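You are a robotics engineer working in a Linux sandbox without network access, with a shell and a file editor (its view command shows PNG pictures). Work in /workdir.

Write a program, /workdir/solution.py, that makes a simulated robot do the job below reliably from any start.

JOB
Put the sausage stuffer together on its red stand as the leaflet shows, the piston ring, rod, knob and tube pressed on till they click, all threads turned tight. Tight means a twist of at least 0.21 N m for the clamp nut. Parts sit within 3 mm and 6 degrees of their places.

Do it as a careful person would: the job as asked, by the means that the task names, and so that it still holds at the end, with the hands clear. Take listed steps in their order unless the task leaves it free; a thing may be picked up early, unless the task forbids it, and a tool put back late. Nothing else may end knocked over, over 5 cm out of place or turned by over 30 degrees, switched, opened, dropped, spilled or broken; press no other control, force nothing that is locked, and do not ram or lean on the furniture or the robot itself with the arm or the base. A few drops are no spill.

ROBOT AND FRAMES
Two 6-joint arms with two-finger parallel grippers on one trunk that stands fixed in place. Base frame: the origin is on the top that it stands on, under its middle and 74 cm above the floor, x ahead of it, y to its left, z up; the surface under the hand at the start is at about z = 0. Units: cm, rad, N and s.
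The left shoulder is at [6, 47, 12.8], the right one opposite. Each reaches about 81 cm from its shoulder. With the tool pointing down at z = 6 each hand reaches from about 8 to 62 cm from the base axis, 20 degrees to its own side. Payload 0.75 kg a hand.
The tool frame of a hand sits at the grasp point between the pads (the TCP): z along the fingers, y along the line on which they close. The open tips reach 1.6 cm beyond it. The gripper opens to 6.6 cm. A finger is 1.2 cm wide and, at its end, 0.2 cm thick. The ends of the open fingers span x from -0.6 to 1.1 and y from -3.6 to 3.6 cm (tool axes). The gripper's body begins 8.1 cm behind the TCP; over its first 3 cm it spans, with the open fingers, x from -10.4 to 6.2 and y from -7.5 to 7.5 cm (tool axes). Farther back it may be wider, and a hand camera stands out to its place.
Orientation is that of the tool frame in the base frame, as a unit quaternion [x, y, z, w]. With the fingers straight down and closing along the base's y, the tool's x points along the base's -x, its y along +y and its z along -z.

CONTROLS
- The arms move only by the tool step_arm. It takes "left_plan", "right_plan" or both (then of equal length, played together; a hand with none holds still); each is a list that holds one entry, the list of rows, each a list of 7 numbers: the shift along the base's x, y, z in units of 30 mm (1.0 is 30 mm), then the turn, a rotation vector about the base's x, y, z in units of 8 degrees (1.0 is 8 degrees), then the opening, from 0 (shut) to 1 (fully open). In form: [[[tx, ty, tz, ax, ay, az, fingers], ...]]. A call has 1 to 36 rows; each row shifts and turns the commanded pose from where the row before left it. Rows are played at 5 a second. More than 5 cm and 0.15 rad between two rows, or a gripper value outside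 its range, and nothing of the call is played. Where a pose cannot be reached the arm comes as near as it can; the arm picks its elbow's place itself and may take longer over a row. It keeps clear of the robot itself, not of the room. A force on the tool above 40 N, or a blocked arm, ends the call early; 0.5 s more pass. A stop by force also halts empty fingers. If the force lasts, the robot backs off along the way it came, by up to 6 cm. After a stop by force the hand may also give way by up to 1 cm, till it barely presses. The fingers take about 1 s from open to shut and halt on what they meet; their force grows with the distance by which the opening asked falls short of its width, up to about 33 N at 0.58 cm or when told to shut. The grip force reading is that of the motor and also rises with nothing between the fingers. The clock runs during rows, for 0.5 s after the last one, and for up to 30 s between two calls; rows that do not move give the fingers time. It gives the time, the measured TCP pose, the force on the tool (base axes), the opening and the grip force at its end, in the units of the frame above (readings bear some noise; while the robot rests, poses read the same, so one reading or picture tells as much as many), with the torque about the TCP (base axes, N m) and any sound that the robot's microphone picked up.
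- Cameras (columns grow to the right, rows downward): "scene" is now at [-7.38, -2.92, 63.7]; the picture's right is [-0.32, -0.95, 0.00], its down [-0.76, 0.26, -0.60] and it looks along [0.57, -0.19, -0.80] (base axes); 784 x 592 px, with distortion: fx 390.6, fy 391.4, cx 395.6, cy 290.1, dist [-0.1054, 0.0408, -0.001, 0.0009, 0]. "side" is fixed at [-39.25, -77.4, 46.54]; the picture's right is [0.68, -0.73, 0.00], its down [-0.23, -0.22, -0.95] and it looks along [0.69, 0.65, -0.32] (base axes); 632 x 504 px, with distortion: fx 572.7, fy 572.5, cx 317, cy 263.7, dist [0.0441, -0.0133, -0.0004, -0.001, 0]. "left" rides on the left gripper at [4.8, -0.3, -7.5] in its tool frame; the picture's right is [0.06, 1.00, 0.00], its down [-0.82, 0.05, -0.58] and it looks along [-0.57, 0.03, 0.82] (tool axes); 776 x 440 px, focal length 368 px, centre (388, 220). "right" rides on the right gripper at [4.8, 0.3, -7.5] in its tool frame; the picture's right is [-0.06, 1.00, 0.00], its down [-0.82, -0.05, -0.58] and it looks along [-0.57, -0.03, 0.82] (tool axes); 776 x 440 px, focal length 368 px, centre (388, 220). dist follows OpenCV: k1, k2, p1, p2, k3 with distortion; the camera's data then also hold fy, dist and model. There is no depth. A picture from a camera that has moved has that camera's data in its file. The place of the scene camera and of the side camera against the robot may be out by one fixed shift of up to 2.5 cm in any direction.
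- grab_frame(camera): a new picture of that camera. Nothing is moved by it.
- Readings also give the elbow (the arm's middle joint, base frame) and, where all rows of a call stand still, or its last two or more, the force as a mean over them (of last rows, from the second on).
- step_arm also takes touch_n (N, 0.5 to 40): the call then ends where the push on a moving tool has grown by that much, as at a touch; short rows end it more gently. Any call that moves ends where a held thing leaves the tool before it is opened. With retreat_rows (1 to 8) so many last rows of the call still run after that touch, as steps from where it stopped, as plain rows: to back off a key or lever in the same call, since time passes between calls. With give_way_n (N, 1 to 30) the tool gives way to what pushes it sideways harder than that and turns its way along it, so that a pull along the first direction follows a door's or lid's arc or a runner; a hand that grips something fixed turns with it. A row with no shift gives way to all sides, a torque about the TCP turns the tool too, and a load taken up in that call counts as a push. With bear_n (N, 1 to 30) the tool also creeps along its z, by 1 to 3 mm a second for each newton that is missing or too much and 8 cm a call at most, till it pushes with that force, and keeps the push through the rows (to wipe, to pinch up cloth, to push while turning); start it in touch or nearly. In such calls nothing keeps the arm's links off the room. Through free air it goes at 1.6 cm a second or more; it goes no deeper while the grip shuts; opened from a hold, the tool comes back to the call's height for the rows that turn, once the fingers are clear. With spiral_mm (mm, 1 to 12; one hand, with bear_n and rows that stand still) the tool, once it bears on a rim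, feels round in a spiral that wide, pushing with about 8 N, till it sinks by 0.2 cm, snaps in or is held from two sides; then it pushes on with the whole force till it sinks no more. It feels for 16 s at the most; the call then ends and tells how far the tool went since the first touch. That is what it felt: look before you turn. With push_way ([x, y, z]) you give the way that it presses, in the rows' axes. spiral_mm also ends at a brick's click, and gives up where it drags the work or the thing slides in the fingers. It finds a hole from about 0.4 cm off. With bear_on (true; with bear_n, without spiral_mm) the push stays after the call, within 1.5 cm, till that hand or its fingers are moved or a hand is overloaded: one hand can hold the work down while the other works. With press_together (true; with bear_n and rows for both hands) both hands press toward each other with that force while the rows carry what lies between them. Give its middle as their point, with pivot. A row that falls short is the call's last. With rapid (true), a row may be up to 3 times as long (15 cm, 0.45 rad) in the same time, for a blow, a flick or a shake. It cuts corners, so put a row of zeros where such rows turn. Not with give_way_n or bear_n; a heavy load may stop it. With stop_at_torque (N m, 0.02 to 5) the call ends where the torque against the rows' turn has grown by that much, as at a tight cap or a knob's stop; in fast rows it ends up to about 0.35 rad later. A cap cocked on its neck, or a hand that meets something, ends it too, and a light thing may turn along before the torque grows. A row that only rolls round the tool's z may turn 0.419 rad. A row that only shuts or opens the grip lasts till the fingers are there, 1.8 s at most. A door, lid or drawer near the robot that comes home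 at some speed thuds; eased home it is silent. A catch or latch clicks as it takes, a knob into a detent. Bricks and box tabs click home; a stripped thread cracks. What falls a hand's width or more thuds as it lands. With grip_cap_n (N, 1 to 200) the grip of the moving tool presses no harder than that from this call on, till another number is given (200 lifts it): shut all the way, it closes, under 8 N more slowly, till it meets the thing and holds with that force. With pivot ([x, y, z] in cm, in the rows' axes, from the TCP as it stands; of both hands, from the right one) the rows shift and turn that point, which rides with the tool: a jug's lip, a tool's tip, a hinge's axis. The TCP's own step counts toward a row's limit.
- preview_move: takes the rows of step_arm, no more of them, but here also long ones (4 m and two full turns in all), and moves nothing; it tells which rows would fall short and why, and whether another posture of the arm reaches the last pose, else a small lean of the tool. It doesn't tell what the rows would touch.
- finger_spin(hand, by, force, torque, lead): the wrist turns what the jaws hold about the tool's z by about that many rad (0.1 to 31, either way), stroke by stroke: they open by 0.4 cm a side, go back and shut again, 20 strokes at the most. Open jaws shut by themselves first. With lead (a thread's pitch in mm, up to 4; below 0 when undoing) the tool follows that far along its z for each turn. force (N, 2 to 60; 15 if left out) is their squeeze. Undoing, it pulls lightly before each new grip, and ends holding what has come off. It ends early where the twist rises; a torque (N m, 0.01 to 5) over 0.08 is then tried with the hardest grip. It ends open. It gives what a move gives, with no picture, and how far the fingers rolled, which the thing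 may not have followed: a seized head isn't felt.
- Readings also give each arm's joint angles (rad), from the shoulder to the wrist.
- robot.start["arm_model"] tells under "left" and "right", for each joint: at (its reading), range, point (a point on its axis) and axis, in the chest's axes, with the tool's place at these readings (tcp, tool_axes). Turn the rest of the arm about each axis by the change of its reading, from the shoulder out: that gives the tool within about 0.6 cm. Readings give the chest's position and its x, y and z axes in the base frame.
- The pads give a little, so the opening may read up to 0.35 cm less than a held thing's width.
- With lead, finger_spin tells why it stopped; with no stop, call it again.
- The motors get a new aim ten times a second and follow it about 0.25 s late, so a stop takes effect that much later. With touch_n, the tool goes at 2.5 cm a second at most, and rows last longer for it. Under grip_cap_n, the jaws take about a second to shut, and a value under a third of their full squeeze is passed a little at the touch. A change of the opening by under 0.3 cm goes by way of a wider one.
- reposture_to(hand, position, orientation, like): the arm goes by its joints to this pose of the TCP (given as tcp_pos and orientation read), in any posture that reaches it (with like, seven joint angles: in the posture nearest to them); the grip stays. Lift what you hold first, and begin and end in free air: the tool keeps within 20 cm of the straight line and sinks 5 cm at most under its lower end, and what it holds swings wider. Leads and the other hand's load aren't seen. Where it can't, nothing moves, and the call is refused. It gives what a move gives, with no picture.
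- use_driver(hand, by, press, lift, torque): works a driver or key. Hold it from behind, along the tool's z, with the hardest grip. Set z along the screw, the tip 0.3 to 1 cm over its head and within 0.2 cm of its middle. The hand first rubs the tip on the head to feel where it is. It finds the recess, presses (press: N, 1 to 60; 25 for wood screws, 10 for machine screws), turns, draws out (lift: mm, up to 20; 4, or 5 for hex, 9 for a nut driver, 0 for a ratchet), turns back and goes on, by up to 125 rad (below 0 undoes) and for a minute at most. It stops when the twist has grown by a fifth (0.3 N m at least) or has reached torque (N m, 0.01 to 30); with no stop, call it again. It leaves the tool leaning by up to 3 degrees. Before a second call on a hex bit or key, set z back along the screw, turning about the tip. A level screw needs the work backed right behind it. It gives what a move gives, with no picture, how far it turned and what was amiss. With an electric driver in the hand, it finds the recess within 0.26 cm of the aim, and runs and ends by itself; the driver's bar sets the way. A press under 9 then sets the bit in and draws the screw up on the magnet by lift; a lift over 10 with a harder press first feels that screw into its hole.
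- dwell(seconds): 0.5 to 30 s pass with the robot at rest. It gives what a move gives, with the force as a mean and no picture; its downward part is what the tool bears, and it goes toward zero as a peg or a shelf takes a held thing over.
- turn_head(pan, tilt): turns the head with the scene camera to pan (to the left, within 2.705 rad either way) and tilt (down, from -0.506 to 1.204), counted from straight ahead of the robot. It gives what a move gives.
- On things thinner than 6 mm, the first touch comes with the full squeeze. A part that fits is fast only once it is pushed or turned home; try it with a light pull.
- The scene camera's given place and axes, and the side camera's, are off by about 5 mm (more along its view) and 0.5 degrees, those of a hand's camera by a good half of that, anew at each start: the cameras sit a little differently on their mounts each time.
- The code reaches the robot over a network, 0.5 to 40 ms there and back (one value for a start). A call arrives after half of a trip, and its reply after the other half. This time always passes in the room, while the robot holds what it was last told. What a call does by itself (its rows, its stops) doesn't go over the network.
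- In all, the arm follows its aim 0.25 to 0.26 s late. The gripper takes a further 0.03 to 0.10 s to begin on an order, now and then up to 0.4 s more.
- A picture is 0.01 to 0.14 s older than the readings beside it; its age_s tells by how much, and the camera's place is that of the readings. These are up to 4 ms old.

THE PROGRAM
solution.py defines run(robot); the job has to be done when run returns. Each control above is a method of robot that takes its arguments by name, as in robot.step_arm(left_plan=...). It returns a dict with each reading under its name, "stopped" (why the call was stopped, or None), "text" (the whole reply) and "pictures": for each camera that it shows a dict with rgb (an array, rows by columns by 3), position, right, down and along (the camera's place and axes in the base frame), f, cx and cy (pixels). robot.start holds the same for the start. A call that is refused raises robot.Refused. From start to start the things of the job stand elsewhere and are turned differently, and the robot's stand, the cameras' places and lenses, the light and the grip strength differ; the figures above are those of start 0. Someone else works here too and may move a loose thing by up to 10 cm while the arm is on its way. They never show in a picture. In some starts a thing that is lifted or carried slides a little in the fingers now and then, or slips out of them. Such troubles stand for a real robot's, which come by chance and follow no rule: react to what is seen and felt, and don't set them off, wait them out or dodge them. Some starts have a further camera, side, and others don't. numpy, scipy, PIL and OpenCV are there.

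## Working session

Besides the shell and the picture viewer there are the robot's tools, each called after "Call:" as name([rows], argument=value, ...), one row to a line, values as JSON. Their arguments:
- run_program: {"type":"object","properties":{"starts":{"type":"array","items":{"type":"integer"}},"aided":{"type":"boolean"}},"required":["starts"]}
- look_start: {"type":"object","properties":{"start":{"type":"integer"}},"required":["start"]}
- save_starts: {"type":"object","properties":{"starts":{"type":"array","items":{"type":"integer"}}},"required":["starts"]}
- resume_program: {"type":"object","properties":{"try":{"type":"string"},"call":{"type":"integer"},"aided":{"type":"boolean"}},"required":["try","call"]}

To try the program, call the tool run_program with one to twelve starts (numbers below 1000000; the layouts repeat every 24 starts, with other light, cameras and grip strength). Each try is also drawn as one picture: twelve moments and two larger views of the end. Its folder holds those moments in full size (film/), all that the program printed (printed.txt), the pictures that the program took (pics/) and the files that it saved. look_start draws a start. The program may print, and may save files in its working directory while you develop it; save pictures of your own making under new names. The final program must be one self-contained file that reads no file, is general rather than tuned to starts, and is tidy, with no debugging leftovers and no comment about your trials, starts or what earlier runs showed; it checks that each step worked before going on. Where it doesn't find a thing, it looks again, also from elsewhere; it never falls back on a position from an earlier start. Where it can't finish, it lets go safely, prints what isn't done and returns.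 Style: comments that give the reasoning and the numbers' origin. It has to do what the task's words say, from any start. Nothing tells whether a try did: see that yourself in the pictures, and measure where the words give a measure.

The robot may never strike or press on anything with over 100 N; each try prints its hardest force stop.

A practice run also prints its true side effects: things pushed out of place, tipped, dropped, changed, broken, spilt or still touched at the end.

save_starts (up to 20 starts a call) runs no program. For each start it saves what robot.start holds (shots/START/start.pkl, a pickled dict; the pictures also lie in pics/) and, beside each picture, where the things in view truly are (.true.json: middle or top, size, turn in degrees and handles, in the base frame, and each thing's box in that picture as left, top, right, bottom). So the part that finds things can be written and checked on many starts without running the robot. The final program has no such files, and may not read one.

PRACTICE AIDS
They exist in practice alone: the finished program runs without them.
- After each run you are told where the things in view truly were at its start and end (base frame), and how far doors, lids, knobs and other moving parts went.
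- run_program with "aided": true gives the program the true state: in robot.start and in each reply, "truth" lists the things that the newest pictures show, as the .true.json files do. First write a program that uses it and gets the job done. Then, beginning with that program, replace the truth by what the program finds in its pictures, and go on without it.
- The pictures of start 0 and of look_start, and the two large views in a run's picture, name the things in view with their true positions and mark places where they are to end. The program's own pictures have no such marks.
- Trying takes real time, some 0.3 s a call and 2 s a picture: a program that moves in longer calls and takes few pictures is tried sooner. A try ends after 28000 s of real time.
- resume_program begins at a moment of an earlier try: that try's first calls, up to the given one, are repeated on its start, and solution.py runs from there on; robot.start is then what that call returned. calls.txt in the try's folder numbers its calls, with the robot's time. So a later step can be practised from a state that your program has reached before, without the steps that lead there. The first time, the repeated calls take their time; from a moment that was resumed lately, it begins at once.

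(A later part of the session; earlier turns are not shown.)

```bash
cd /workdir; cat src/g_job.py | head -520
```

```text
# ---------------------------------------------------------------- the job

# How each part is held: the frame between the fingertips (z up) in the part's own frame,
# its width there, the opening on the way down, and the leans of the tool that will do.
ANY_LEAN = 0, 10, -10, 20, -20, 30, -30
GRIPS = {
    "seal": (shifted(z=0.15), 5.98, 6.6, (0, 10, -10)),
    "piston": (shifted(z=2.1), 2.22, 4.2, ANY_LEAN),
    "ring": (shifted(z=0.2), 5.17, 6.6, (0, 10, -10)),
    "rod": (shifted(z=9.0), 1.2, 3.6, ANY_LEAN),
    "barrel": (shifted(z=9.0), 6.0, 6.6, (20, 25, 30, 15)),
    "yoke": (shifted(z=0.25), 3.9, 5.6, ANY_LEAN),
    "bush": (shifted(z=1.3), 3.0, 4.6, ANY_LEAN),
    "nut": (shifted(z=0.65), 2.88, 4.4, ANY_LEAN),
    "knob": (shifted(z=1.65), 4.35, 6.0, ANY_LEAN),
    "tube": (shifted(z=0.8) @ turned(y=-90) @ shifted(z=-0.5), 3.05, 4.8, (36, 33, 40)),
}

# Views of the stand for calibration, chosen so that every joint takes several angles:
# heading (from the direction in which the arm reaches), lean, sideways lean, TCP height.
STAND_VIEWS = [(0, 0, 0, 28), (0, 15, 0, 36), (0, 25, 0, 27), (0, 10, -25, 27), (-60, 10, 0, 27),
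               (-100, -10, 0, 27), (-50, 0, 25, 27), (50, 15, 0, 27), (100, -10, 0, 27), (60, 0, -25, 27)]


def kind_of(name):
    return name.split()[0]


def in_hand(kind, heading, lean):
    """The part's pose in the tool frame. Parts go to the pads' middle, 0.3 cm off the tool's
    axis; nuts go on the axis, as they are spun about it."""
    return shifted(0 if kind == "nut" else 0.3, 0, TIP) @ inv(GRIPS[kind][0] @ downward(heading, lean))


class Job:
    def __init__(self, robot):
        self.robot, self.room = robot, Room()
        self.arm = Arm(robot, "right", self.room)
        self.parts = {}  # name -> pose, loose or fitted, but not while held
        self.last_seen, self.fitted = {}, []
        self.held = None  # (name, pose in the tool frame)

    @property
    def stand(self):
        return self.arm.calibration.stand

    def note(self, name, T):
        """Record where a part is, or with None that it isn't where it was."""
        if name in self.parts:
            self.last_seen[name] = self.parts.pop(name)[:3, 3]
        self.room.posts.pop(name, None)
        if T is not None:
            self.parts[name], self.room.posts[name] = T, part_posts(kind_of(name), T)

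    def bodies(self, but=()):
        bodies = {name: (SOLIDS[kind_of(name)], T) for name, T in self.parts.items()}
        bodies["stand"] = SOLIDS["stand"], self.stand
        if self.held:
            bodies[self.held[0]] = SOLIDS[kind_of(self.held[0])], self.arm.pose @ self.held[1]
        return [body for name, body in bodies.items() if name not in but]

    # ------------------------------------------------------------ first look

    def view_of(self, arm, point, turn, height):
        """Tool pose at this height from which `point` shows above the fingers in the picture."""
        camera = turn @ arm.mount
        ray = camera[:3, :3] @ [0, -0.2, 1]
        return shifted(*(point - ray * (point[2] - height - camera[2, 3]) / ray[2] - camera[:3, 3])) @ turn

    def calibrate(self, arm, stand):
        way = stand[:2, 3] - arm.model.points[0, :2]
        frames, readings = [], []
        for heading, lean, sideways, height in STAND_VIEWS:
            turn = downward(np.degrees(np.arctan2(way[1], way[0])) + heading, lean) @ turned(x=-sideways)
            q = arm.model.solve(self.view_of(arm, put(stand, 6 * UP), turn, height))
            if q is not None and arm.travel(q):
                frames.append(arm.frame())
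                readings.append(arm.q)
        arm.calibration = Calibration(arm.model, measure_mount(frames, arm.mount, arm.width), stand, [3, 3, 0.2])
        mount = arm.calibration.mount
        pictures = [Picture(f, arm.calibration.camera(q), mount, arm.width) for f, q in zip(frames, readings)]
        arm.table = table_hue(pictures)
        for picture in pictures:
            picture.table = arm.table
        if arm.calibration.begin(pictures, readings) < 0.55:  # a right fit confirms about 0.8
            raise Stuck("the arm could not be calibrated on the stand")
        return pictures

    def free_cells(self, but=()):
        """Cells in which a loose part can lie: not in the robot, the stand, another part or the leaflet."""
        free = CELLS[:, 0] < self.room.leaflet_foot
        for name, posts in self.room.posts.items():
            if name not in (*but, "clutter"):
                for x, y, radius, _ in posts:
                    free &= np.hypot(CELLS[:, 0] - x, CELLS[:, 1] - y) > radius - 0.5
        return free

    def survey(self):
        scene = Picture(self.robot.start["pictures"]["scene"])
        scene.table = table_hue([scene])
        rough = find_stand(scene)
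        # Till then the stand is known to 3 cm and the tall loose parts not at all.
        self.room.posts["unknown"] = [(*rough[:2, 3], 40, TIE_ROD_TOP)]
        pictures = self.calibrate(self.arm, rough)
        del self.room.posts["unknown"]
        self.room.add_stand(self.stand)
        T = fit([scene], SOLIDS["stand"], spot_stand(scene, self.stand), spread(1.5, 0.5), (), (6, 4, 3, 2, 2))[0]
        scene.camera = self.stand @ inv(T) @ scene.camera
        pictures.append(scene)

        like, weight = plan_view(pictures, "table", 0)
        bare = (like * (weight > 0)).max(0) > 0.3
        behind = bare[:, np.abs(CELLS_Y - self.stand[1, 3]) < 14].mean(1) < 0.3
        self.room.leaflet_foot = min(CELLS_X[behind & (CELLS_X > self.stand[0, 3] + 7)], default=np.inf) - 0.6
        for name in "barrel", "yoke", "tube", "seal", "ring", "rod", "piston", "knob", "bush", "nut 1", "nut 2":
            found = search(pictures, kind_of(name), self.free_cells(), self.bodies())
            if found and found[0][0] > 0.33:
                self.note(name, found[0][1])
        # What else covers the table is taken as 4 cm high, like the rack and the other kit's parts.
        free = self.free_cells().reshape(bare.shape).astype(np.uint8)
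        clutter = (cv2.erode(free, np.ones((7, 7), np.uint8)) > 0) & ~bare & (weight.sum(0) > 0.2)
        self.room.posts["clutter"] = [(CELLS_X[2 * i], CELLS_Y[2 * j], 0.3, 4) for i, j in np.argwhere(clutter[::2, ::2])]

    # ------------------------------------------------------------ picking

    def plan_grasp(self, name, leans):
        """The best (heading, lean): well clear of everything, and as upright as can be."""
        kind, arm, T = kind_of(name), self.arm, self.parts[name]
        points, best = hand_points(GRIPS[kind][2]), (np.inf, None)
        headings = {"yoke": (0, 180), "tube": (180,)}.get(kind, range(0, 360, 15))
        on_rack = T[2, 3] > 0.5 and kind != "tube"
        for lean, heading in itertools.product(leans, headings):
            cost = 0.04 * abs(lean - leans[0])
            tool = T @ inv(in_hand(kind, heading, lean))
            if cost >= best[0] or (q := arm.model.solve(tool)) is None or arm.model.solve(shifted(z=5) @ tool, q) is None:
                continue
            gap = self.room.arm_gap(arm.model, q, points, (name, "clutter"))
            soft = gap if on_rack else self.room.arm_gap(arm.model, q, points, (name,))
            cost += max(0, 1.5 - gap) ** 2 + 0.7 * np.clip(0.8 - soft, 0, 1.5) + 0.1 * abs(q[5])
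            if gap > 0.3 and cost < best[0]:
                best = cost, (heading, lean)
        return best[1]

    def confirm(self, name, picture):
        """The part's pose in a close picture, or None if it isn't near where it was."""
        kind = kind_of(name)
        doubt = spread([0.3, 0.3, 0.03], [0.2, 0.2, 3 if kind in ("yoke", "tube") else 0.1])
        T, share, _ = fit([picture], SOLIDS[kind], self.parts[name], doubt, self.bodies([name]), (16, 12, 8, 6, 4, 3, 2))
        return T if share > 0.42 else None

    def overhead(self, point, turn):
        """A picture of `point` from well above, the camera turned by `turn` degrees from the arm's way."""
        arm = self.arm
        way = point[:2] - arm.model.points[0, :2]
        for lean, height in itertools.product((0, 15, 30, 45), (20, 26)):
            q = arm.model.solve(self.view_of(arm, point, downward(np.degrees(np.arctan2(way[1], way[0])) + turn, lean), height))
            if q is not None and self.room.arm_gap(arm.model, q, hand_points(arm.OPEN)) > 2:
                arm.travel(q, opening=arm.OPEN)
                return [arm.look()]
        return []

    def hunt(self, name, near):
        """Find a part that isn't where it was: first round `near`, then all over the table."""
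        self.note(name, None)
        spots = [(near, 0), (near, 70), (near, -70)]
        spots += [(np.array([x, y, 0]), 0) for x, y in ((20, -25), (40, -35), (42, -5), (20, 0), (30, 10))]
        pictures = []
        for point, turn in spots:
            pictures += self.overhead(point, turn)
            found = search(pictures, kind_of(name), self.free_cells(), self.bodies()) if len(pictures) > 1 else []
            print("    hunt", [(round(m, 2), T[:3, 3]) for m, T in found])
            if found and found[0][0] > 0.4:
                return self.note(name, found[0][1])
        raise Stuck(f"the {name} is nowhere to be seen")

    def pick(self, name):
        kind, arm = kind_of(name), self.arm
        middle, width, opening, leans = GRIPS[kind]
        if name not in self.parts:
            self.hunt(name, self.last_seen.get(name, self.stand[:3, 3]) * [1, 1, 0])
        grasp = self.plan_grasp(name, leans)
        if grasp is None:
            raise Stuck(f"the {name} can't be reached")
        held = in_hand(kind, *grasp)
        tool = self.parts[name] @ inv(held)
        rise = 2.5 + part_posts(kind, self.parts[name])[0][3] - put(tool, TIP * UP)[2]
        arm.travel(arm.model.solve(shifted(z=min(rise, 5)) @ tool), without=[name] if rise > 5 else [], opening=opening)
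        T = self.confirm(name, arm.look())
        self.note(name, T)
        if T is None:
            raise Stuck(f"the {name} has been moved")
        arm.settle(shifted(z=min(rise - 2, 2)) @ T @ inv(held), -UP, 0.12)
        arm.move(T @ inv(held), 0.6)
        arm.grip(0)
        self.note(name, None)
        if abs(arm.width - width + 0.15) > 0.45:
            arm.grip(opening)
            raise Stuck(f"the {name} could not be gripped")
        held = inv(arm.pose) @ T
        held[1, 3] -= put(held, middle[:3, 3])[1]  # the jaws centre it
        self.held, self.gripped, self.views = (name, held), held, []
        arm.move(shifted(z=5 if kind == "rod" else 2.5) @ arm.pose, 0.8)

    # ------------------------------------------------------------ fitting

    def plan_insertion(self, target, rise, release):
        """The target turned about its axis so that the hand has most room there."""
        (name, held), arm = self.held, self.arm
        points, best = hand_points(release), (np.inf, None)
        for turn in (0, 180) if name == "yoke" else range(0, 360, 5):
            goal = target @ turned(z=turn)
            q = arm.model.solve(goal @ inv(held))
            if q is None or arm.model.solve(goal @ shifted(z=rise) @ inv(held), q) is None:
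                continue
            gap = self.room.arm_gap(arm.model, q, points[points[:, 2] < -2], ["clutter", "rod", "barrel"] if name != "tube" else ["clutter"])
            cost = max(0, 1.5 - gap) ** 2 + 0.1 * abs(q[5]) + 2 * (1 + (goal @ inv(held))[2, 2])
            if gap > 0.1 and cost < best[0]:
                best = cost, goal
        if best[1] is None:
            raise Stuck(f"there is no room to put the {name} in")
        return best[1]

    def measure_held(self, picture):
        """Measure how the part lies in the fingers. It stays put in the pictures while what is
        behind it changes, so all of them are fitted together, unless it has slid."""
        name, held = self.held
        tool, solids, others = self.arm.pose, SOLIDS[kind_of(name)], self.bodies([name])
        for view in self.views:
            view.camera = picture.camera

        def fitted(pictures, guess, shift, turn, reaches, start=None):
            A = carry(put(tool, TIP * UP), (tool @ guess)[:3, 3])
            T = fit(pictures, solids, tool @ guess, A @ spread(shift, turn, tool) @ A.T, others, reaches, start)[0]
            return picture.evidence(solids, T, others, 2)[2], T

        self.views.append(picture)
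        share, T = fitted(self.views, self.gripped, [0.12, 0.05, 0.15], [0.8, 1, 1], (10, 6, 4, 3, 2, 2), tool @ held)
        slid = max((fitted([picture], held, [0.5, 0.06, 0.5], [1, 10, 2], (reach, 16, 12, 8, 6, 4, 3, 2, 2))
                    for reach in (16, 30)), key=lambda f: f[0])
        if slid[0] > share + 0.15:
            share, T = slid
            self.gripped, self.views = inv(tool) @ T, [picture]
        self.held = name, inv(tool) @ T
        return share

    def sight_stand(self, picture):
        """The shift from where the model has the stand to where this picture shows it."""
        doubt = self.arm.calibration.play(self.arm.q, self.stand[:3, 3], 0.001)
        T = fit([picture], SOLIDS["stand"], self.stand, doubt, self.bodies(["stand"]), (6, 4, 3, 2, 2))[0]
        return T @ inv(self.stand)

    def bring(self, target, hover, release):
        """Carry the held part to `hover` cm before its target. Returns the target, turned as it will lie."""
        arm = self.arm
        self.measure_held(arm.look())
        name, held = self.held
        place = self.plan_insertion(target, hover, release)
        arm.travel(arm.model.solve(place @ shifted(z=hover) @ inv(held)), [put(held, part_points(kind_of(name)))])
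        return place

    def observe(self, place):
        """Measure the held part and the stand from here. Returns the goal to steer the part to."""
        picture = self.arm.look()
        self.measure_held(picture)
        return self.sight_stand(picture) @ place

    def height(self, goal):
        p = (inv(goal) @ self.arm.pose @ self.held[1])[:3, 3]
        print("    height", p)
        return p[2]

    def lower(self, goal, height, pace=0.4):
        """Aim the part at this height before its goal. Returns the height that it comes to."""
        self.arm.move(goal @ shifted(z=height) @ inv(self.held[1]), pace, free=False)
        return self.height(goal)

    def line_up(self, goal, height):
        held = self.held[1]
        self.arm.settle(goal @ shifted(z=height) @ inv(held), -goal[:3, 2], 0.07, held[:3, 3])

    def enter(self, place, gate):
        """Get the part past a rim that it meets `gate` cm before its place. If it lands on the
        rim, lift it, measure again and try a little to one side. Returns the goal."""
        for aside in (0, 0), (0, 0), (0.08, 0), (-0.08, 0), (0, 0.08), (0, -0.08):
            goal = self.observe(place) @ shifted(*aside)
            self.line_up(goal, gate + 0.4)
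            if self.lower(goal, gate - 0.75) < gate - 0.38:
                return goal
            self.lower(goal, gate + 0.8)
        raise Stuck(f"the {self.held[0]} doesn't go in")

    def press(self, goal):
        """Push the part home till it clicks. The arm gives 10 N for each cm of overtravel."""
        for depth in 0.2, 0.5, 0.8, 1.1, 1.4, 1.7, 2.0:
            if "snap" in self.arm.heard:
                return
            self.lower(goal, -depth)
        if "snap" not in self.arm.heard:
            raise Stuck(f"the {self.held[0]} doesn't click")

    def let_go(self, opening, T, rise=4, way=UP):
        arm, name = self.arm, self.held[0]
        arm.grip(opening)
        self.held = None
        self.note(name, T)
        arm.move(pose(rise * way) @ arm.pose, 1.0)
        return self.check(name, arm.look())

    def check(self, name, picture):
        fix = self.sight_stand(picture)
        T, share, _ = fit([picture], SOLIDS[kind_of(name)], fix @ self.parts[name], spread([0.2, 0.2, 0.05], 0.3), self.bodies([name]), (12, 8, 6, 4, 3, 2, 2))
        self.note(name, inv(fix) @ T)
        return picture

    def at(self, z, y=0.0):
        return self.stand @ shifted(0, y, z)

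    def over(self, name, z):
        return pose([*self.parts[name][:2, 3], z], self.stand[:3, :3])

    def fit_seal(self, name):
        place = self.bring(self.at(4.6), 4.5, 6.6)
        goal = self.observe(place)
        self.line_up(goal, 2.2)
        self.lower(goal, 1.75)
        self.let_go(6.6, place)

    def fit_piston(self, name):
        place = self.bring(self.at(5.1), 4, 3.4)
        goal = self.observe(place)
        self.line_up(goal, 0.6)
        self.lower(goal, -0.15)
        self.let_go(3.4, place)

    def fit_ring(self, name):
        place = self.bring(self.over("piston", 6.0), 4, 5.6)
        self.press(self.enter(place, 0.76))
        self.check("piston", self.let_go(5.6, place))

    def fit_rod(self, name):
        place = self.bring(self.over("piston", 6.9), 4.5, 3)
        goal = self.enter(place, 1.55)
        self.lower(goal, 0)
        self.press(goal)
        self.check("piston", self.let_go(3, place))
        self.note("rod", self.over("piston", 6.9))
        self.note("ring", self.over("piston", 6.0))

    def fit_barrel(self, name):
        place = self.bring(self.over("piston", 5.1), 18.5, 6.6)
        goal = self.observe(place)
        self.lower(goal, 12, 1.5)
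        self.arm.move(goal @ shifted(z=3.5) @ inv(self.held[1]))
        self.lower(self.enter(place, 1.6), -0.3)
        self.let_go(6.6, place, 9)

    def fit_yoke(self, name):
        place = self.bring(self.at(17.6) @ turned(z=90), 6.2, 5)
        goal = self.observe(place)
        self.line_up(goal, 4.7)
        self.lower(goal, 3.8)
        self.lower(self.enter(place, 3.16), -0.3)
        self.check("rod", self.let_go(5, place, 6))

    def fit_bush(self, name):
        place = self.bring(self.over("rod", 17.66), 6.2, 4)
        self.lower(self.enter(place, 4.2), 1.9)
        place = pose(self.at(17.66)[:3, 3], place[:3, :3])
        self.lower(self.enter(place, 1.14), -0.3)
        self.check("rod", self.let_go(4, place, 5))

    def fit_nut(self, name):
        y = TIE_ROD_Y if "nut" in map(kind_of, self.fitted) else -TIE_ROD_Y
        place = self.bring(self.at(18.8, y), 4.5, 3.8)
        goal = self.enter(place, 1.96)
        self.lower(goal, 0.75)
        self.arm.grip(3.8)
        self.held = None
        self.note(name, place)
        for k in range(6):
            self.stroke(goal[:3, 3] + (0.73 - 0.11 * k) * UP, 0.4, 0.15)
        self.arm.grip(3.8)
        self.arm.move(shifted(z=4) @ self.arm.pose, 1.0)

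    def upright(self, nut, wrist):
        """Joints for the upright hand round a nut at this point, with the last joint at `wrist`."""
        q = self.arm.model.solve(shifted(*nut) @ shifted(z=0.6 + TIP) @ downward(0))
        return np.r_[q[:5], wrist]

    def stroke(self, nut, step, torque, angle=5.6):
        """Wind the open hand back, grip the nut and turn it. False if the twist ended the stroke."""
        arm = self.arm
        arm.grip(3.8)
        arm.settle(arm.model.true(self.upright(nut + 0.2 * UP, arm.q[5])), -UP, 0.15)
        arm.grip(3.8)
        arm.roll(2.8 - angle - arm.aim[5], 0.4)
        arm.grip(0)
        if not 2.5 < arm.width < 3.1:
            raise Stuck("a nut isn't on its tie rod")
        arm.move(shifted(z=-0.15) @ arm.pose, free=False)
        return arm.roll(angle, step, stop_at_torque=torque)

    def tighten(self):
        arm = self.arm
        for name in "nut 2", "nut 1", "nut 2":
            place = self.parts[name]
            arm.travel(self.upright(place[:3, 3] + 4 * UP, 0), opening=3.8)
            picture = arm.look()
            nut = (self.sight_stand(picture) @ place)[:3, 3]
            for _ in range(4):
                if not self.stroke(nut, 0.12, 0.3, 4):
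                    break
            for k in range(6):
                arm.roll(0.039, 0.04)
            arm.grip(3.8)
            arm.move(shifted(z=4) @ arm.pose, 1.0)

    def fit_knob(self, name):
        place = self.bring(self.over("rod", 20.73), 4, 5.4)
        self.press(self.enter(place, 1.17))
        self.let_go(5.4, place)

    def fit_tube(self, name):
        place = self.bring(self.stand @ SPOUT @ shifted(z=5.35), 3.2, 4.2)
        self.press(self.enter(place, 1.2))
        self.let_go(4.2, place, 5, -self.arm.pose[:3, 2])

    def mount(self, name):
        """Fetch and fit one part, starting afresh after a mishap."""
        arm = self.arm
        for _ in range(4):
            try:
                self.pick(name)
                getattr(self, "fit_" + kind_of(name))(name)
                return self.fitted.append(name)
            except Stuck as trouble:
                print(f"{name}: {trouble}")
                if isinstance(trouble, Dropped):
                    self.last_seen[name], self.held = (arm.pose @ self.held[1])[:3, 3], None
                    arm.grip(arm.OPEN)
                elif self.held or isinstance(trouble, Bumped):
                    raise
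        raise Stuck(f"the {name} could not be fitted")


STEPS = [("survey",), *[("mount", name) for name in ("seal", "piston", "ring", "rod", "barrel", "yoke", "bush", "nut 1", "nut 2")],
         ("tighten",), ("mount", "knob"), ("mount", "tube")]
```

```bash
cd /workdir; cat src/a_geo.py src/b_parts.py src/c_see.py
```

```text
"""Put the sausage stuffer together with the right arm, in the leaflet's order.

The arm's readings are degrees off and its joints stick, while the fits are half a
millimetre wide. So the program first calibrates the arm on pictures of the fixed stand,
and then, for each part: finds it, picks it up, measures how it lies in the fingers,
steers the part (not the hand) to its place, and checks that it sits there.

Units are cm, rad, N and s. A pose is a 4 x 4 matrix; a twist is a shift and a rotation
vector, both along the base axes, about the origin of the pose that it is applied to.
"""
import itertools

import cv2
import numpy as np

# ---------------------------------------------------------------- poses

EYE = np.eye(4)
UP = np.array([0.0, 0.0, 1.0])
inv = np.linalg.inv
norm = np.linalg.norm


def rot(vector):
    return cv2.Rodrigues(np.array(vector, float))[0]


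def rotvec(R):
    """Rotation vector of R; written out because OpenCV's rounds tiny turns to zero."""
    v = np.array([R[2, 1] - R[1, 2], R[0, 2] - R[2, 0], R[1, 0] - R[0, 1]]) / 2
    sine, cosine = norm(v), (np.trace(R) - 1) / 2
    if cosine < -0.9:
        return cv2.Rodrigues(np.array(R))[0].ravel()
    return v * np.arctan2(sine, cosine) / max(sine, 1e-12)


def pose(p=(0, 0, 0), R=EYE[:3, :3]):
    T = np.eye(4)
    T[:3, :3], T[:3, 3] = R, p
    return T


def turned(x=0.0, y=0.0, z=0.0):
    """A pure rotation, by a rotation vector in degrees."""
    return pose(R=rot(np.radians([x, y, z])))


def shifted(x=0.0, y=0.0, z=0.0):
    return pose((x, y, z))


def put(T, points):
    return np.asarray(points) @ T[:3, :3].T + T[:3, 3]


def nudge(T, twist):
    return pose(T[:3, 3] + twist[:3], rot(twist[3:]) @ T[:3, :3])


def twist_to(goal, T):
    return np.r_[goal[:3, 3] - T[:3, 3], rotvec(goal[:3, :3] @ T[:3, :3].T)]


def carry(origin, point):
    """Matrix that restates a twist about `origin` as a twist about `point`."""
    A = np.eye(6)
    A[:3, 3:] = np.cross(EYE[:3, :3], point - origin).T
    return A


def in_axes(T):
    """Matrix that restates a twist along T's own axes along the base axes."""
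    return np.kron(np.eye(2), T[:3, :3])


def unit(v):
    return v / np.maximum(norm(v, axis=-1, keepdims=True), 1e-12)


def grid(*axes):
    return np.stack(np.meshgrid(*axes, indexing="ij"), -1).reshape(-1, len(axes))


def span(reach, step):
    """Values from -reach to reach, zero among them."""
    n = int(round(reach / step))
    return np.arange(-n, n + 1) * step


# ---------------------------------------------------------------- solids

EDGE_STEP = 0.25  # between samples on an edge: 9 px at the fingers, 3 px from high above


class Lathe:
    """A solid of revolution about z, from its (radius, z) outline.

    `blind` lists the outline's corners that show no usable edge in a picture.
    """

    def __init__(self, outline, T=EYE, blind=()):
        self.outline, self.T, self.blind = np.array(outline, float), T, blind

    def edges(self, eye):
        """Points and directions of the circles, and of the silhouette seen from `eye`."""
        eye = put(inv(self.T), eye)
        points, ways = [], []
        for i, (r, z) in enumerate(self.outline):
            if r > 0 and i not in self.blind:
                a = np.linspace(0, 2 * np.pi, int(2 * np.pi * r / EDGE_STEP) + 8, endpoint=False)
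                points.append(np.c_[r * np.cos(a), r * np.sin(a), z + 0 * a])
                ways.append(np.c_[-np.sin(a), np.cos(a), 0 * a])
        for (r0, z0), (r1, z1) in zip(self.outline, self.outline[1:]):
            if z1 - z0 < 0.05:
                continue
            slope = (r1 - r0) / (z1 - z0)
            cosine = (r0 + slope * (eye[2] - z0)) / np.hypot(*eye[:2])
            n = int((z1 - z0) / EDGE_STEP) + 1
            t = (np.arange(n) + 0.5) / n
            for side in (-1, 1) if abs(cosine) < 1 else ():
                a = np.arctan2(eye[1], eye[0]) + side * np.arccos(cosine)
                r = r0 + (r1 - r0) * t
                points.append(np.c_[r * np.cos(a), r * np.sin(a), z0 + (z1 - z0) * t])
                ways.append(np.tile([slope * np.cos(a), slope * np.sin(a), 1], (n, 1)))
        return put(self.T, np.vstack(points)), np.vstack(ways) @ self.T[:3, :3].T

    def hit(self, eye, rays):
        """Distance along each ray to the surface, infinite where it misses."""
        o, d = put(inv(self.T), eye), rays @ self.T[:3, :3]
        best = np.full(len(d), np.inf)
        with np.errstate(all="ignore"):
            for (r0, z0), (r1, z1) in zip(self.outline, self.outline[1:]):
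                if z0 == z1:
                    t = (z0 - o[2]) / d[:, 2]
                    r = np.hypot(o[0] + t * d[:, 0], o[1] + t * d[:, 1])
                    best = np.where((t > 0) & (t < best) & ((r - r0) * (r - r1) <= 0), t, best)
                    continue
                slope = (r1 - r0) / (z1 - z0)
                u, v = r0 + slope * (o[2] - z0), slope * d[:, 2]
                a = d[:, 0] ** 2 + d[:, 1] ** 2 - v * v
                b = d[:, :2] @ o[:2] - u * v
                root = np.sqrt(b * b - a * (o[:2] @ o[:2] - u * u))
                for t in (-b - root) / a, (-b + root) / a:
                    z = o[2] + t * d[:, 2]
                    best = np.where((t > 0) & (t < best) & ((z - z0) * (z - z1) <= 0), t, best)
        return best


class Slab:
    """A flat box with rounded corners, from z = 0 up."""

    def __init__(self, half_x, half_y, corner, height):
        a = (np.arange(4)[:, None] + np.linspace(0, 1, 4)).ravel() * np.pi / 2
        signs = np.repeat([[1, 1], [-1, 1], [-1, -1], [1, -1]], 4, axis=0)
        self.rim = signs * [half_x - corner, half_y - corner] + corner * np.c_[np.cos(a), np.sin(a)]
        self.sides = np.roll(self.rim, -1, axis=0) - self.rim
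        self.height = height
        out = unit(self.sides[:, ::-1] * [1, -1])
        self.normals = np.vstack([np.c_[out, np.zeros(len(out))], UP, -UP])
        self.offsets = np.r_[(out * self.rim).sum(1), height, 0]

    def edges(self, eye):
        points, ways = [], []
        for (start, side), z in itertools.product(zip(self.rim, self.sides), (0, self.height)):
            n = int(norm(side) / EDGE_STEP) + 1
            points.append(np.c_[start + side * (np.arange(n)[:, None] + 0.5) / n, np.full(n, z)])
            ways.append(np.tile(np.r_[side, 0], (n, 1)))
        return np.vstack(points), np.vstack(ways)

    def hit(self, eye, rays):
        slant = rays @ self.normals.T
        with np.errstate(all="ignore"):
            t = (self.offsets - self.normals @ eye) / slant
        enter = np.where(slant < 0, t, -np.inf).max(1)
        leave = np.where(slant > 0, t, np.inf).min(1)
        return np.where((enter < leave) & (enter > 0), enter, np.inf)


class Wires:
    """Bare straight edges that hide nothing."""

    def __init__(self, ends, count):
        ends = np.array(ends, float)
        ways = ends[:, 1] - ends[:, 0]
        t = np.linspace(0.1, 0.9, count)[:, None]
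        self.points = (ends[:, None, 0] + t * ways[:, None]).reshape(-1, 3)
        self.ways = np.repeat(ways, count, axis=0)

    def edges(self, eye):
        return self.points, self.ways

    def hit(self, eye, rays):
        return np.full(len(rays), np.inf)


# ---------------------------------------------------------------- the kit

# All sizes were measured by fitting these outlines to close-up pictures from many sides.
# A part's origin is the middle of its underside, z its axis. The stand's origin is on the
# table under the cup, with the spout towards -x and the tie rods along y.
TIE_ROD_Y, TIE_ROD_TOP = 5.41, 20.76
SPOUT = shifted(z=3.0) @ turned(y=-90)

SOLIDS = {
    "stand": [
        Slab(4.97, 7.48, 0.2, 0.6),
        Lathe([(3.606, 0.6), (3.606, 6.38), (3.247, 6.38), (3.247, 4.6), (1.144, 4.6), (0, 4.6)],
              blind=[0]),
        Lathe([(1.54, 3), (1.54, 5.26), (1.064, 5.26), (1.064, 6.555), (0.65, 6.555), (0.65, 3.5)],
              SPOUT, blind=[0, 5]),
        *[Lathe([(0.39, 0.6), (0.39, TIE_ROD_TOP), (0, TIE_ROD_TOP)], shifted(y=y), blind=[0])
          for y in (-TIE_ROD_Y, TIE_ROD_Y)],
        *[Lathe([(0.476, 0.6), (0.476, 0.975), (0, 0.975)], shifted(x, y))
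          for x in (-3.72, 3.72) for y in (-6.22, 6.22)]],
    "seal": [Lathe([(2.09, 0), (2.99, 0), (2.99, 0.5), (2.09, 0.5), (2.09, 0)], blind=[4])],
    "piston": [Lathe([(0, 0), (2.61, 0), (2.61, 0.85), (2.0, 0.85), (2.0, 1.66), (1.11, 1.66),
                      (1.11, 3.4), (0.6, 3.4), (0.6, 1.5)], blind=[8])],
    "ring": [Lathe([(2.054, 0), (2.583, 0), (2.583, 0.7), (2.054, 0.7), (2.054, 0)], blind=[4])],
    "rod": [Lathe([(0, 0), (0.45, 0), (0.6, 0.15), (0.6, 14.85), (0.45, 15), (0, 15)], blind=[3])],
    "barrel": [Lathe([(2.7, 0), (3.0, 0), (3.0, 12.5), (2.7, 12.5), (2.7, 0)], blind=[0, 4])],
    "yoke": [
        Slab(7.06, 1.95, 1.19, 1.2),
        *[Lathe([(r, 1.2), (0, 1.2)], shifted(x))
          for x, r in ((0, 1.0), (TIE_ROD_Y, 0.44), (-TIE_ROD_Y, 0.44))]],
    "bush": [Lathe([(0, 0), (0.9, 0), (0.9, 1.14), (1.5, 1.14), (1.5, 2), (0.64, 2), (0.64, 0)],
                   blind=[6])],
    "nut": [Lathe([(0, 0), (0.835, 0), (0.835, 0.56), (1.44, 0.56), (1.44, 1.6), (0.39, 1.6),
                   (0.39, 0)], blind=[6])],
    "knob": [Lathe([(0, 0), (1.37, 0), (1.37, 1.58), (2.175, 1.58), (2.175, 2.65), (1.0, 3.3),
                    (0, 3.35)], blind=[5])],
    "tube": [Lathe([(0, 0), (1.58, 0), (1.58, 1.6), (1.4, 1.6), (0.9, 2.8), (0.78, 10), (0, 10)],
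                   blind=[3, 4])],
}


def finger_corners(opening, side):
    """Corners of a finger's outline in the tool frame, fitted to pictures at four openings:
    the tip's two corners, and a point up the inner and up the outer edge."""
    corners = np.array([(0.85, 0.02, 1.6), (-0.165, 0, 1.57), (-2.156, 0.552, -4), (1.587, 1.572, -2)])
    return (corners + [0, opening / 2, 0]) * [1, side, 1]


def finger_edges(opening):
    fingers = [finger_corners(opening, side) for side in (-1, 1)]
    return [Wires([c[[i, j]] for c in fingers for i, j in ((0, 1), (1, 2), (0, 3))], 16)]


# ---------------------------------------------------------------- pictures

class Picture:
    """One picture, the pose of its camera, and the maps that the searches read."""

    def __init__(self, data, camera=None, mount=None, opening=None):
        self.rgb = data["rgb"]
        given = np.array([data["right"], data["down"], data["along"]]).T
        self.camera = pose(data["position"], given) if camera is None else camera
        self.focal = np.array([data["f"], data.get("fy", data["f"])])
        self.centre = np.array([data["cx"], data["cy"]]) - 0.5
        self.dist = data.get("dist")
        # The square root evens out the grain between dark and bright places.
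        self.fine = cv2.GaussianBlur(16 * np.sqrt(self.rgb.astype(np.float32) + 4), (0, 0), 0.7)
        logs = np.log(cv2.GaussianBlur(self.rgb.astype(np.float32), (0, 0), 1.0) + 6)
        self.hue = logs @ np.float32([[0, 1, 0], [1, -1, -1], [0, 0, 1]])  # see COLOURS
        self.table = np.zeros(3)
        self.open = np.zeros(self.rgb.shape[:2], np.uint8)
        self.open[4:-4, 4:-4] = 1
        if mount is not None:
            self.mask_fingers(mount, opening)

    def mask_fingers(self, mount, opening):
        """Close the wedge behind each finger's outline, and the finger's base below it."""
        fingers = np.zeros_like(self.open)
        for side in (-1, 1):
            tip, heel, inner, outer = finger_corners(opening, side)
            base = np.array([3.0, side * (opening / 2 + 1.0), -5.2])
            wedge = [tip, heel, inner, base, outer + 0.8 * (outer - tip)]
            wedge, base = [self.pixels(put(inv(mount), p)) for p in (wedge, [base, base + [0, side, 0]])]
            far = [wedge[k] + 900 * unit(wedge[k] - wedge[k0]) for k, k0 in ((2, 1), (4, 0))]
            for corners in [wedge[0], wedge[1], *far], [base[0], base[0] + 30 * (base[1] - base[0]), far[0]]:
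                cv2.fillConvexPoly(fingers, cv2.convexHull(np.int32(np.round(corners))), 1)
        self.open[cv2.dilate(fingers, np.ones((9, 9), np.uint8)) > 0] = 0

    def pixels(self, seen):
        """Pixels of points given in the camera's own frame; far outside for those behind it."""
        xy = np.clip(seen[..., :2] / np.maximum(seen[..., 2:], 0.1), -50, 50)
        if self.dist is not None:
            k1, k2, p1, p2, k3 = self.dist
            x, y = xy[..., 0], xy[..., 1]
            rr = np.minimum(x * x + y * y, 2.5)
            skew = np.stack([2 * p1 * x * y + p2 * (rr + 2 * x * x),
                             2 * p2 * x * y + p1 * (rr + 2 * y * y)], -1)
            xy = xy * (1 + rr * (k1 + rr * (k2 + rr * k3)))[..., None] + skew
        return np.where(seen[..., 2:] > 0.1, xy * self.focal + self.centre, -1e3)

    def project(self, points):
        return self.pixels(put(inv(self.camera), points))

    def read(self, image, pixels):
        ij = np.rint(pixels).astype(int)
        return image[ij[..., 1].clip(0, len(image) - 1), ij[..., 0].clip(0, image.shape[1] - 1)]

    def shows(self, points, bodies):
        """Which points are in view: not behind a finger or one of the (solids, pose) bodies."""
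        eye = self.camera[:3, 3]
        seen = self.read(self.open, self.project(points)) > 0
        rays, reach = unit(points - eye), norm(points - eye, axis=1)
        for solids, T in bodies:
            for solid in solids:
                i = np.flatnonzero(seen)
                seen[i] = solid.hit(put(inv(T), eye), rays[i] @ T[:3, :3]) > reach[i] - 0.06
        return seen

    def outline(self, solids, T, others=()):
        """The body's visible edge samples: points, and their normals in the picture."""
        eye = put(inv(T), self.camera[:3, 3])
        points, ways = (np.vstack(v) for v in zip(*(s.edges(eye) for s in solids)))
        points, ways = put(T, points), unit(ways) @ T[:3, :3].T
        seen = self.shows(points, [(solids, T), *others])
        points, ways = points[seen], ways[seen]
        along = unit(self.project(points + 0.01 * ways) - self.project(points))
        return points, along[:, ::-1] * [-1, 1]

    def nearest_edges(self, pixels, normals, reach):
        """Along each normal: sub-pixel offset and strength of the best edge within reach."""
        steps = np.arange(-reach - 1, reach + 1.01, 0.5)
        profile = 0
        for aside in (-1, 0, 1):
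            line = (pixels + aside * normals[:, ::-1] * [-1, 1])[:, None] + steps[:, None] * normals[:, None]
            profile += cv2.remap(self.fine, line.astype(np.float32), None, cv2.INTER_LINEAR,
                                 borderMode=cv2.BORDER_REPLICATE) / 3
        strength, steps = contrast(profile[:, 2:] - profile[:, :-2]), steps[2:-2]
        before, here, after = strength[:, :-2], strength[:, 1:-1], strength[:, 2:]
        merit = here * (here >= before) * (here > after) * np.exp(-(steps / reach) ** 2)
        best = np.arange(len(pixels)), merit.argmax(1)
        bend = np.minimum(before[best] - 2 * here[best] + after[best], -1e-6)
        offset = steps[best[1]] + np.clip(0.25 * (before[best] - after[best]) / bend, -0.5, 0.5)
        return offset, here[best] * (merit[best] > 0)

    def evidence(self, solids, T, others, reach):
        """What the edges say about a twist of the body: information matrix, pull, and the
        share of its visible outline that lies on an edge of the picture."""
        points, normals = self.outline(solids, T, others)
        if len(points) < 8:
            return np.zeros((6, 6)), np.zeros(6), 0.0
        pixels = self.project(points)
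        offset, strength = self.nearest_edges(pixels, normals, reach)
        slide = np.stack([((self.project(points + 0.01 * e) - pixels) * normals).sum(1) / 0.01
                          for e in EYE[:3, :3]], 1)
        J = np.c_[slide, np.cross(points - T[:3, 3], slide)]
        # A clear edge is good to 0.7 px; faint ones (grain is about 2) and far ones count less.
        weight = np.clip((strength - 2) / 8, 0, 1) / (1 + (offset / (0.3 * reach)) ** 2) / 0.7 ** 2
        share = np.mean((strength > 3.5) & (np.abs(offset) < 1.2))
        return J.T @ (J * weight[:, None]), J.T @ (weight * offset), share


def contrast(change):
    """Size of a change of colour; hue counts double, as shadows and gloss leave it alone."""
    grey = change.mean(-1)
    return np.sqrt(grey ** 2 + 4 * ((change - grey[..., None]) ** 2).sum(-1))


def spread(shift, turn_degrees, axes=EYE):
    """Covariance of a twist from its standard deviations along the given axes."""
    sigma = np.r_[np.broadcast_to(shift, 3), np.radians(np.broadcast_to(turn_degrees, 3))]
    return in_axes(axes) @ np.diag(sigma ** 2) @ in_axes(axes).T


def fit(pictures, solids, guess, doubt, others=(), reaches=(8, 6, 4, 3, 2.5, 2), start=None):
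    """Pull a body onto the edges in the pictures, held to `guess` by the covariance `doubt`.

    Returns its pose, the best share of outline that any picture confirms, and the covariance.
    """
    T, prior = guess if start is None else start, inv(doubt)
    for reach in reaches:
        information, pull, shares = zip(*(p.evidence(solids, T, others, reach) for p in pictures))
        covariance = inv(sum(information) + prior)
        T = nudge(T, covariance @ (sum(pull) + prior @ twist_to(guess, T)))
    return T, max(shares), covariance
```

```bash
cd /workdir; cat src/c_see2.py src/d_kin.py src/d_kin2.py
```

```text
# ---------------------------------------------------------------- finding things by colour

# Colours as (brightness, redness, blueness) = log G, log R/G, log B/G, each less the table's,
# which takes out the light and the camera's cast. Medians and spreads are of pixels on the parts.
RED = (-0.8, 0.95, 0.04), (0.5, 0.3, 0.12)
COLOURS = {
    "table": ((0.0, 0.0, 0.0), (0.4, 0.05, 0.05)),
    "stand": RED,
    "yoke": RED,
    "seal": ((-0.27, 0.68, -0.42), (0.3, 0.14, 0.14)),
    "piston": ((0.27, 0.10, 0.13), (0.2, 0.05, 0.05)),
    "ring": ((-1.15, 0.17, 0.05), (0.35, 0.12, 0.12)),
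    "rod": ((-0.13, 0.15, 0.03), (0.25, 0.09, 0.1)),
    "barrel": ((0.2, 0.04, 0.14), (0.15, 0.05, 0.04)),
    "bush": ((-0.25, 0.35, -0.79), (0.45, 0.1, 0.27)),
    "nut": ((-0.92, 0.10, 0.11), (0.3, 0.07, 0.07)),
    "knob": ((-0.55, 0.33, -0.06), (0.3, 0.09, 0.1)),
    "tube": ((0.36, 0.11, 0.12), (0.25, 0.05, 0.05)),
}

# The table top is searched in cells: from the arms' bases to past the leaflet's foot,
# and from the right edge to the neighbouring kit.
CELL = 0.4
CELLS_X, CELLS_Y = np.arange(0, 60, CELL), np.arange(-60, 26, CELL)
CELLS = grid(CELLS_X, CELLS_Y)


def likeness(hue, kind):
    middle, sigma = COLOURS[kind]
    return np.exp(-0.5 * (((hue - middle) / sigma) ** 2).sum(-1) ** 2 / 4)


def table_hue(pictures):
    """The commonest colour where the table lies in these pictures of one camera."""
    points = grid(np.arange(10, 48), np.arange(-40, 10), [0])
    hues = np.vstack([p.read(p.hue, p.project(points[p.shows(points, ())])) for p in pictures])
    middle = np.median(hues, 0)
    for width in (0.12, 0.08, 0.05, 0.05):
        middle = np.median(hues[norm((hues - middle)[:, 1:], axis=1) < width], 0)
    return middle


def plan_view(pictures, kind, z):
    """How like `kind` each cell looks at this height, and how well it is seen, by picture.
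    Steep views count most, as less stands in their way."""
    points = np.c_[CELLS, np.full(len(CELLS), z)]
    like, weight = [], []
    for p in pictures:
        pixels = p.project(points)
        like.append(likeness(p.read(p.hue, pixels) - p.table, kind))
        weight.append(p.read(p.open, pixels) * unit(points - p.camera[:3, 3])[:, 2] ** 4)
    shape = len(pictures), len(CELLS_X), len(CELLS_Y)
    return np.reshape(like, shape), np.reshape(weight, shape)


def footprint(kind, T):
    """Filter that answers a body seen from above: plus on it, minus in a band round it."""
    n = 2 * int(9 / CELL) + 1
    points = np.c_[grid(*[(np.arange(n) - n // 2) * CELL] * 2), np.zeros(n * n)]
    eye = 1000 * UP
    reach = [s.hit(put(inv(T), eye), unit(points - eye) @ T[:3, :3]) for s in SOLIDS[kind]]
    body = np.isfinite(reach).any(0).reshape(n, n).astype(np.uint8)
    if kind == "barrel":  # its far wall shows through it, so it looks solid
        body = (norm(points, axis=1) < 3).reshape(n, n).astype(np.uint8)
    disc = [cv2.getStructuringElement(cv2.MORPH_ELLIPSE, (k, k)) for k in (3, 7)]
    band = cv2.dilate(body, disc[1]) - cv2.dilate(body, disc[0])
    return body / body.sum() - 0.9 * band / band.sum()


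def middle_of(kind):
    """The middle of a part's axis, in its own frame."""
    return shifted(z=max(s.height if isinstance(s, Slab) else s.outline[:, 1].max()
                         for s in SOLIDS[kind]) / 2)


def resting(kind):
    """The ways a part is laid out, as (its pose about a spot on the table, the headings to
    try, the heights at which to look for its colour)."""
    if kind == "tube":  # on a flat of its collar and on its tip
        return [(shifted(z=1.22) @ turned(y=95) @ shifted(z=-5), range(0, 360, 12), [1.3])]
    if kind == "yoke":
        return [(EYE, range(0, 180, 10), [0.9])]
    if kind in ("seal", "ring"):  # on the rack's rails, or on the table
        return [(shifted(z=z), [0], [z + 0.4]) for z in (1.7, 0)]
    if kind == "rod":  # upright in the rack's block
        return [(shifted(z=0.8), [0], [7, 9, 11, 13, 15])]
    heights = {"barrel": [2, 6, 10], "piston": [0.8], "knob": [2.3]}.get(kind, [1.4])
    return [(EYE, [0], heights)]


def search(pictures, kind, allowed, others, count=4):
    """Candidates for a part among the allowed cells, best first, as (merit, pose).

    Colour proposes them; the merit joins it with the share of the outline found as edges.
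    """
    found = []
    for rest, headings, heights in resting(kind):
        views = [plan_view(pictures, kind, z) for z in heights]
        like = np.mean([(v * w).sum(0) / (w.sum(0) + 0.02) for v, w in views], 0)
        answers = np.array([cv2.filter2D(like, -1, footprint(kind, turned(z=h) @ rest)) for h in headings])
        score = np.where(allowed, answers.max(0).ravel(), 0)
        for _ in range(count):
            cell = score.argmax()
            if score[cell] < max(0.1, 0.4 * max([c for c, _ in found], default=0)):
                break
            heading = headings[answers.reshape(len(headings), -1)[:, cell].argmax()]
            found.append((score[cell], shifted(*CELLS[cell]) @ turned(z=heading) @ rest))
            score[norm(CELLS - CELLS[cell], axis=1) < 2.5] = 0
    ranked = []
    for colour, T in sorted(found, key=lambda f: -f[0])[:count]:
        middle = (T @ middle_of(kind))[None, :3, 3]
        clear = [p for p in pictures if p.shows(middle, others)[0]]
        clear = sorted(clear, key=lambda p: norm(p.camera[:3, 3] - middle))[:4]
        if clear:
            doubt = spread([0.5, 0.5, 0.15], [0.1, 0.1, 6 if kind in ("yoke", "tube") else 0.1])
            T = fit(clear, SOLIDS[kind], T, doubt, others, (8, 6, 4, 3, 2))[0]
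            share = np.mean([p.evidence(SOLIDS[kind], T, others, 2)[2] for p in clear])
            ranked.append((share * np.sqrt(colour), T))
    return sorted(ranked, key=lambda f: -f[0])


def find_stand(picture):
    """Rough pose of the stand in the head camera's picture: red on its plate, none beside it."""
    red = likeness(picture.hue - picture.table, "stand")
    on = grid(np.linspace(-4.4, 4.4, 7), np.linspace(-6.9, 6.9, 9), [0.6])
    off = np.vstack([grid(np.linspace(-4, 4, 5), [-8.3, 8.3], [0.6]),
                     grid([-5.8, 5.8], [-7, -6, -5, 5, 6, 7], [0.4])])
    spots = grid(np.arange(15, 55, 0.5), np.arange(-45, 10, 0.5), [0])
    best = 0.3, None
    for heading in span(45, 5):
        T = turned(z=heading)
        on_red, off_red = (picture.read(red, picture.project(spots[:, None] + put(T, p))).mean(1)
                           for p in (on, off))
        score = on_red - off_red
        if score.max() > best[0]:
            best = score.max(), shifted(*spots[score.argmax()]) @ T
    return best[1]


def spot_stand(picture, guess):
    """Move a guess of the stand across the view, by up to 160 px, onto the red in the picture."""
    step, margin = 4, 40
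    red = ((likeness(picture.hue - picture.table, "stand") - 0.25) * picture.open)[::step, ::step]
    pixels = grid(*(np.arange(n) * step for n in red.shape))[:, ::-1]
    seen = inv(guess) @ picture.camera
    rays = unit(np.c_[(pixels - picture.centre) / picture.focal, np.ones(len(pixels))]) @ seen[:3, :3].T
    body = np.isfinite([s.hit(seen[:3, 3], rays) for s in SOLIDS["stand"][:2]]).any(0)
    body = body.reshape(red.shape).astype(np.uint8)
    pattern = 1.7 * body - 0.7 * cv2.dilate(body, np.ones((7, 7), np.uint8))
    match = cv2.matchTemplate(np.float32(np.pad(red, margin)), np.float32(pattern), cv2.TM_CCORR)
    across = step * (np.array(cv2.minMaxLoc(match)[3]) - margin) / picture.focal
    return nudge(guess, np.r_[picture.camera[:3, :2] @ across * inv(seen)[2, 3], 0, 0, 0])


# ---------------------------------------------------------------- the arm's model

JOINTS = [0, 1, 3, 4, 5, 6]  # the reading at index 2 belongs to no joint


class Kinematics:
    """The right arm as its model gives it, and as it truly is: each joint is off by a
    constant and sags with the weight that it carries."""

    def __init__(self, model, chest):
        self.rest = np.array(model["at"])[JOINTS]
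        self.points = np.array(model["point"])[JOINTS] + chest
        self.axes = unit(np.array(model["axis"])[JOINTS])
        self.limits = np.array(model["range"])[JOINTS]
        u, _, v = np.linalg.svd(np.array(model["tool_axes"]).T)
        self.tool = pose(np.array(model["tcp"]) + chest, u @ v)
        self.offset, self.sag = np.zeros(6), np.zeros(6)

    def forward(self, q):
        """Tool pose, and each joint's axis and a point on it."""
        R, t, axes, points = EYE[:3, :3], np.zeros(3), [], []
        for axis, point, angle in zip(self.axes, self.points, q - self.rest):
            axes.append(R @ axis)
            points.append(R @ point + t)
            R = R @ rot(axis * angle)
            t = points[-1] - R @ point
        return pose(t, R) @ self.tool, np.array(axes), np.array(points)

    def jacobian(self, q):
        T, axes, points = self.forward(q)
        return T, np.c_[np.cross(axes, T[:3, 3] - points), axes].T

    def load(self, q):
        """Gravity's torque on each joint, in units of the hand's weight at 30 cm. The hand's
        mass lies about 12 cm behind the TCP; forearm and upper arm weigh about as much."""
        T, axes, points = self.forward(q)
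        masses = [(1, 0.3 * points[1] + 0.7 * points[2]), (2, points[3]), (5, put(T, [0, 0, -12]))]
        return sum(-np.cross(axes, middle - points)[:, 2] * (np.arange(6) <= last)
                   for last, middle in masses) / 30

    def bent(self, q):
        return q + self.offset + self.sag * self.load(q)

    def true(self, q):
        return self.forward(self.bent(q))[0]

    def solve(self, goal, q=None):
        """The readings at which the tool truly has this pose, or None: those near q, or
        else those with the elbow up and the wrist within half a turn of its middle."""
        fresh = q is None
        if fresh:
            way = goal[:2, 3] - 20 * goal[:2, 2] - self.points[0, :2]  # to the wrist
            waist = np.arctan2(way[1], way[0])
            q = np.array([waist, 0, 1.5, 0, 1.4, waist - np.arctan2(-goal[0, 1], goal[1, 1])])
        for _ in range(20):
            if fresh:
                q[5] = (q[5] + np.pi) % (2 * np.pi) - np.pi
            T, J = self.jacobian(self.bent(q))
            error = twist_to(goal, T)
            if np.abs(error).max() < 2e-4:
                # Keep off the joints' ends, and off the stretched elbow, where the arm is soft.
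                inside = (q > self.limits[:, 0] + 0.04) & (q < self.limits[:, 1] - 0.04)
                return q if inside.all() and q[2] > 0.45 and q[4] > 0.15 else None
            step = np.linalg.lstsq(J, error, rcond=1e-5)[0]
            q = q + step * min(1, 0.5 / np.abs(step).max())
        return None


class Calibration:
    """Fits an arm's joint offsets and sag, its camera's mount and the stand's place to all
    pictures of the stand at once. What a picture says is kept as a sighting:
    (readings, stand in the camera's frame, information and pull along the stand's axes)."""

    # Expected sizes: offsets of some degrees, sag of one, and the mount as the fingers show it.
    SIGMA = np.r_[[0.06] * 6, [0.02] * 6, [0.03] * 3, [0.003] * 3]

    def __init__(self, kinematics, mount, stand, stand_doubt):
        self.kinematics, self.sightings = kinematics, []
        self.first_mount = self.mount = mount
        self.first_stand = self.stand = stand
        self.sigma = np.r_[self.SIGMA, stand_doubt]
        self.x = np.zeros(21)

    def camera(self, q):
        return self.kinematics.true(q) @ self.mount

    def play(self, q, point, joint_doubt=0.0006):
        """Covariance of the twist, about `point`, by which a picture may differ from the model.
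        The default is the encoders' step of 1.5 mrad and the readings' rounding."""
        T, J = self.kinematics.jacobian(self.kinematics.bent(q))
        J = carry(T[:3, 3], point) @ J * joint_doubt
        return J @ J.T + spread(0.015, 0.04)

    def sight(self, picture, q, others=(), reach=2):
        """Fit the stand in one picture, near to where the model expects it."""
        picture.camera = self.camera(q)
        doubt = self.play(q, self.stand[:3, 3], 0.001 * reach)
        T = fit([picture], SOLIDS["stand"], self.stand, doubt, others, (max(reach, 4), reach))[0]
        information, pull, share = picture.evidence(SOLIDS["stand"], T, others, reach)
        A = in_axes(T)
        return (q, inv(picture.camera) @ T, A.T @ information @ A, A.T @ pull), share

    def solve(self):
        model = self.kinematics
        for _ in range(2):
            normal, right = np.diag(self.sigma ** -2), -self.x / self.sigma ** 2
            at, A = self.stand[:3, 3], in_axes(self.stand)
            for q, seen, information, pull in self.sightings:
                T, J = model.jacobian(model.bent(q))
                camera = T @ self.mount
                J = carry(T[:3, 3], at) @ J
                G = -np.c_[J, J * model.load(q), carry(camera[:3, 3], at) @ in_axes(T), -np.eye(6)[:, [0, 1, 5]]]
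                information = A @ information @ A.T
                pull = A @ pull + information @ twist_to(camera @ seen, self.stand)
                soften = G.T @ inv(np.eye(6) + information @ self.play(q, at))
                normal, right = normal + soften @ information @ G, right + soften @ pull
            self.x += np.linalg.solve(normal, right)
            model.offset, model.sag = self.x[:6], self.x[6:12]
            self.mount = nudge(self.first_mount, self.x[12:18])
            self.stand = nudge(self.first_stand, np.r_[self.x[18:20], 0, 0, 0, self.x[20]])

    def begin(self, pictures, readings):
        """From where the red lies down to sub-pixel edges. Returns the share of outline found."""
        for _ in range(2):
            self.sightings = []
            for picture, q in zip(pictures, readings):
                picture.camera = self.camera(q)
                T = spot_stand(picture, self.stand)
                information = in_axes(T).T @ inv(spread([0.4, 0.4, 3], 10, picture.camera)) @ in_axes(T)
                self.sightings.append((q, inv(picture.camera) @ T, information, np.zeros(6)))
            self.solve()
        for reach in 12, 12, 8, 8, 6, 6, 4, 4, 3, 2, 2:
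            self.sightings, shares = map(list, zip(*(self.sight(p, q, (), reach)
                                                     for p, q in zip(pictures, readings))))
            self.solve()
        for picture, q in zip(pictures, readings):
            picture.camera = self.camera(q)
        return np.mean(shares)


def measure_mount(frames, nominal, opening):
    """The camera's true place against the fingers. They are dark and stay put while the
    background changes, so a bright percentile of all frames shows just their outline."""
    outline = dict(frames[0], rgb=np.percentile([f["rgb"] for f in frames], 75, axis=0))
    edges, doubt = finger_edges(opening), spread(0.3, 0.2)
    T = fit([Picture(outline, nominal)], edges, EYE, doubt, (), (36, 30, 20, 12, 8, 4))[0]
    T = fit([Picture(f, nominal) for f in frames], edges, EYE, doubt, (), (4, 3, 2), T)[0]
    return inv(T) @ nominal
```

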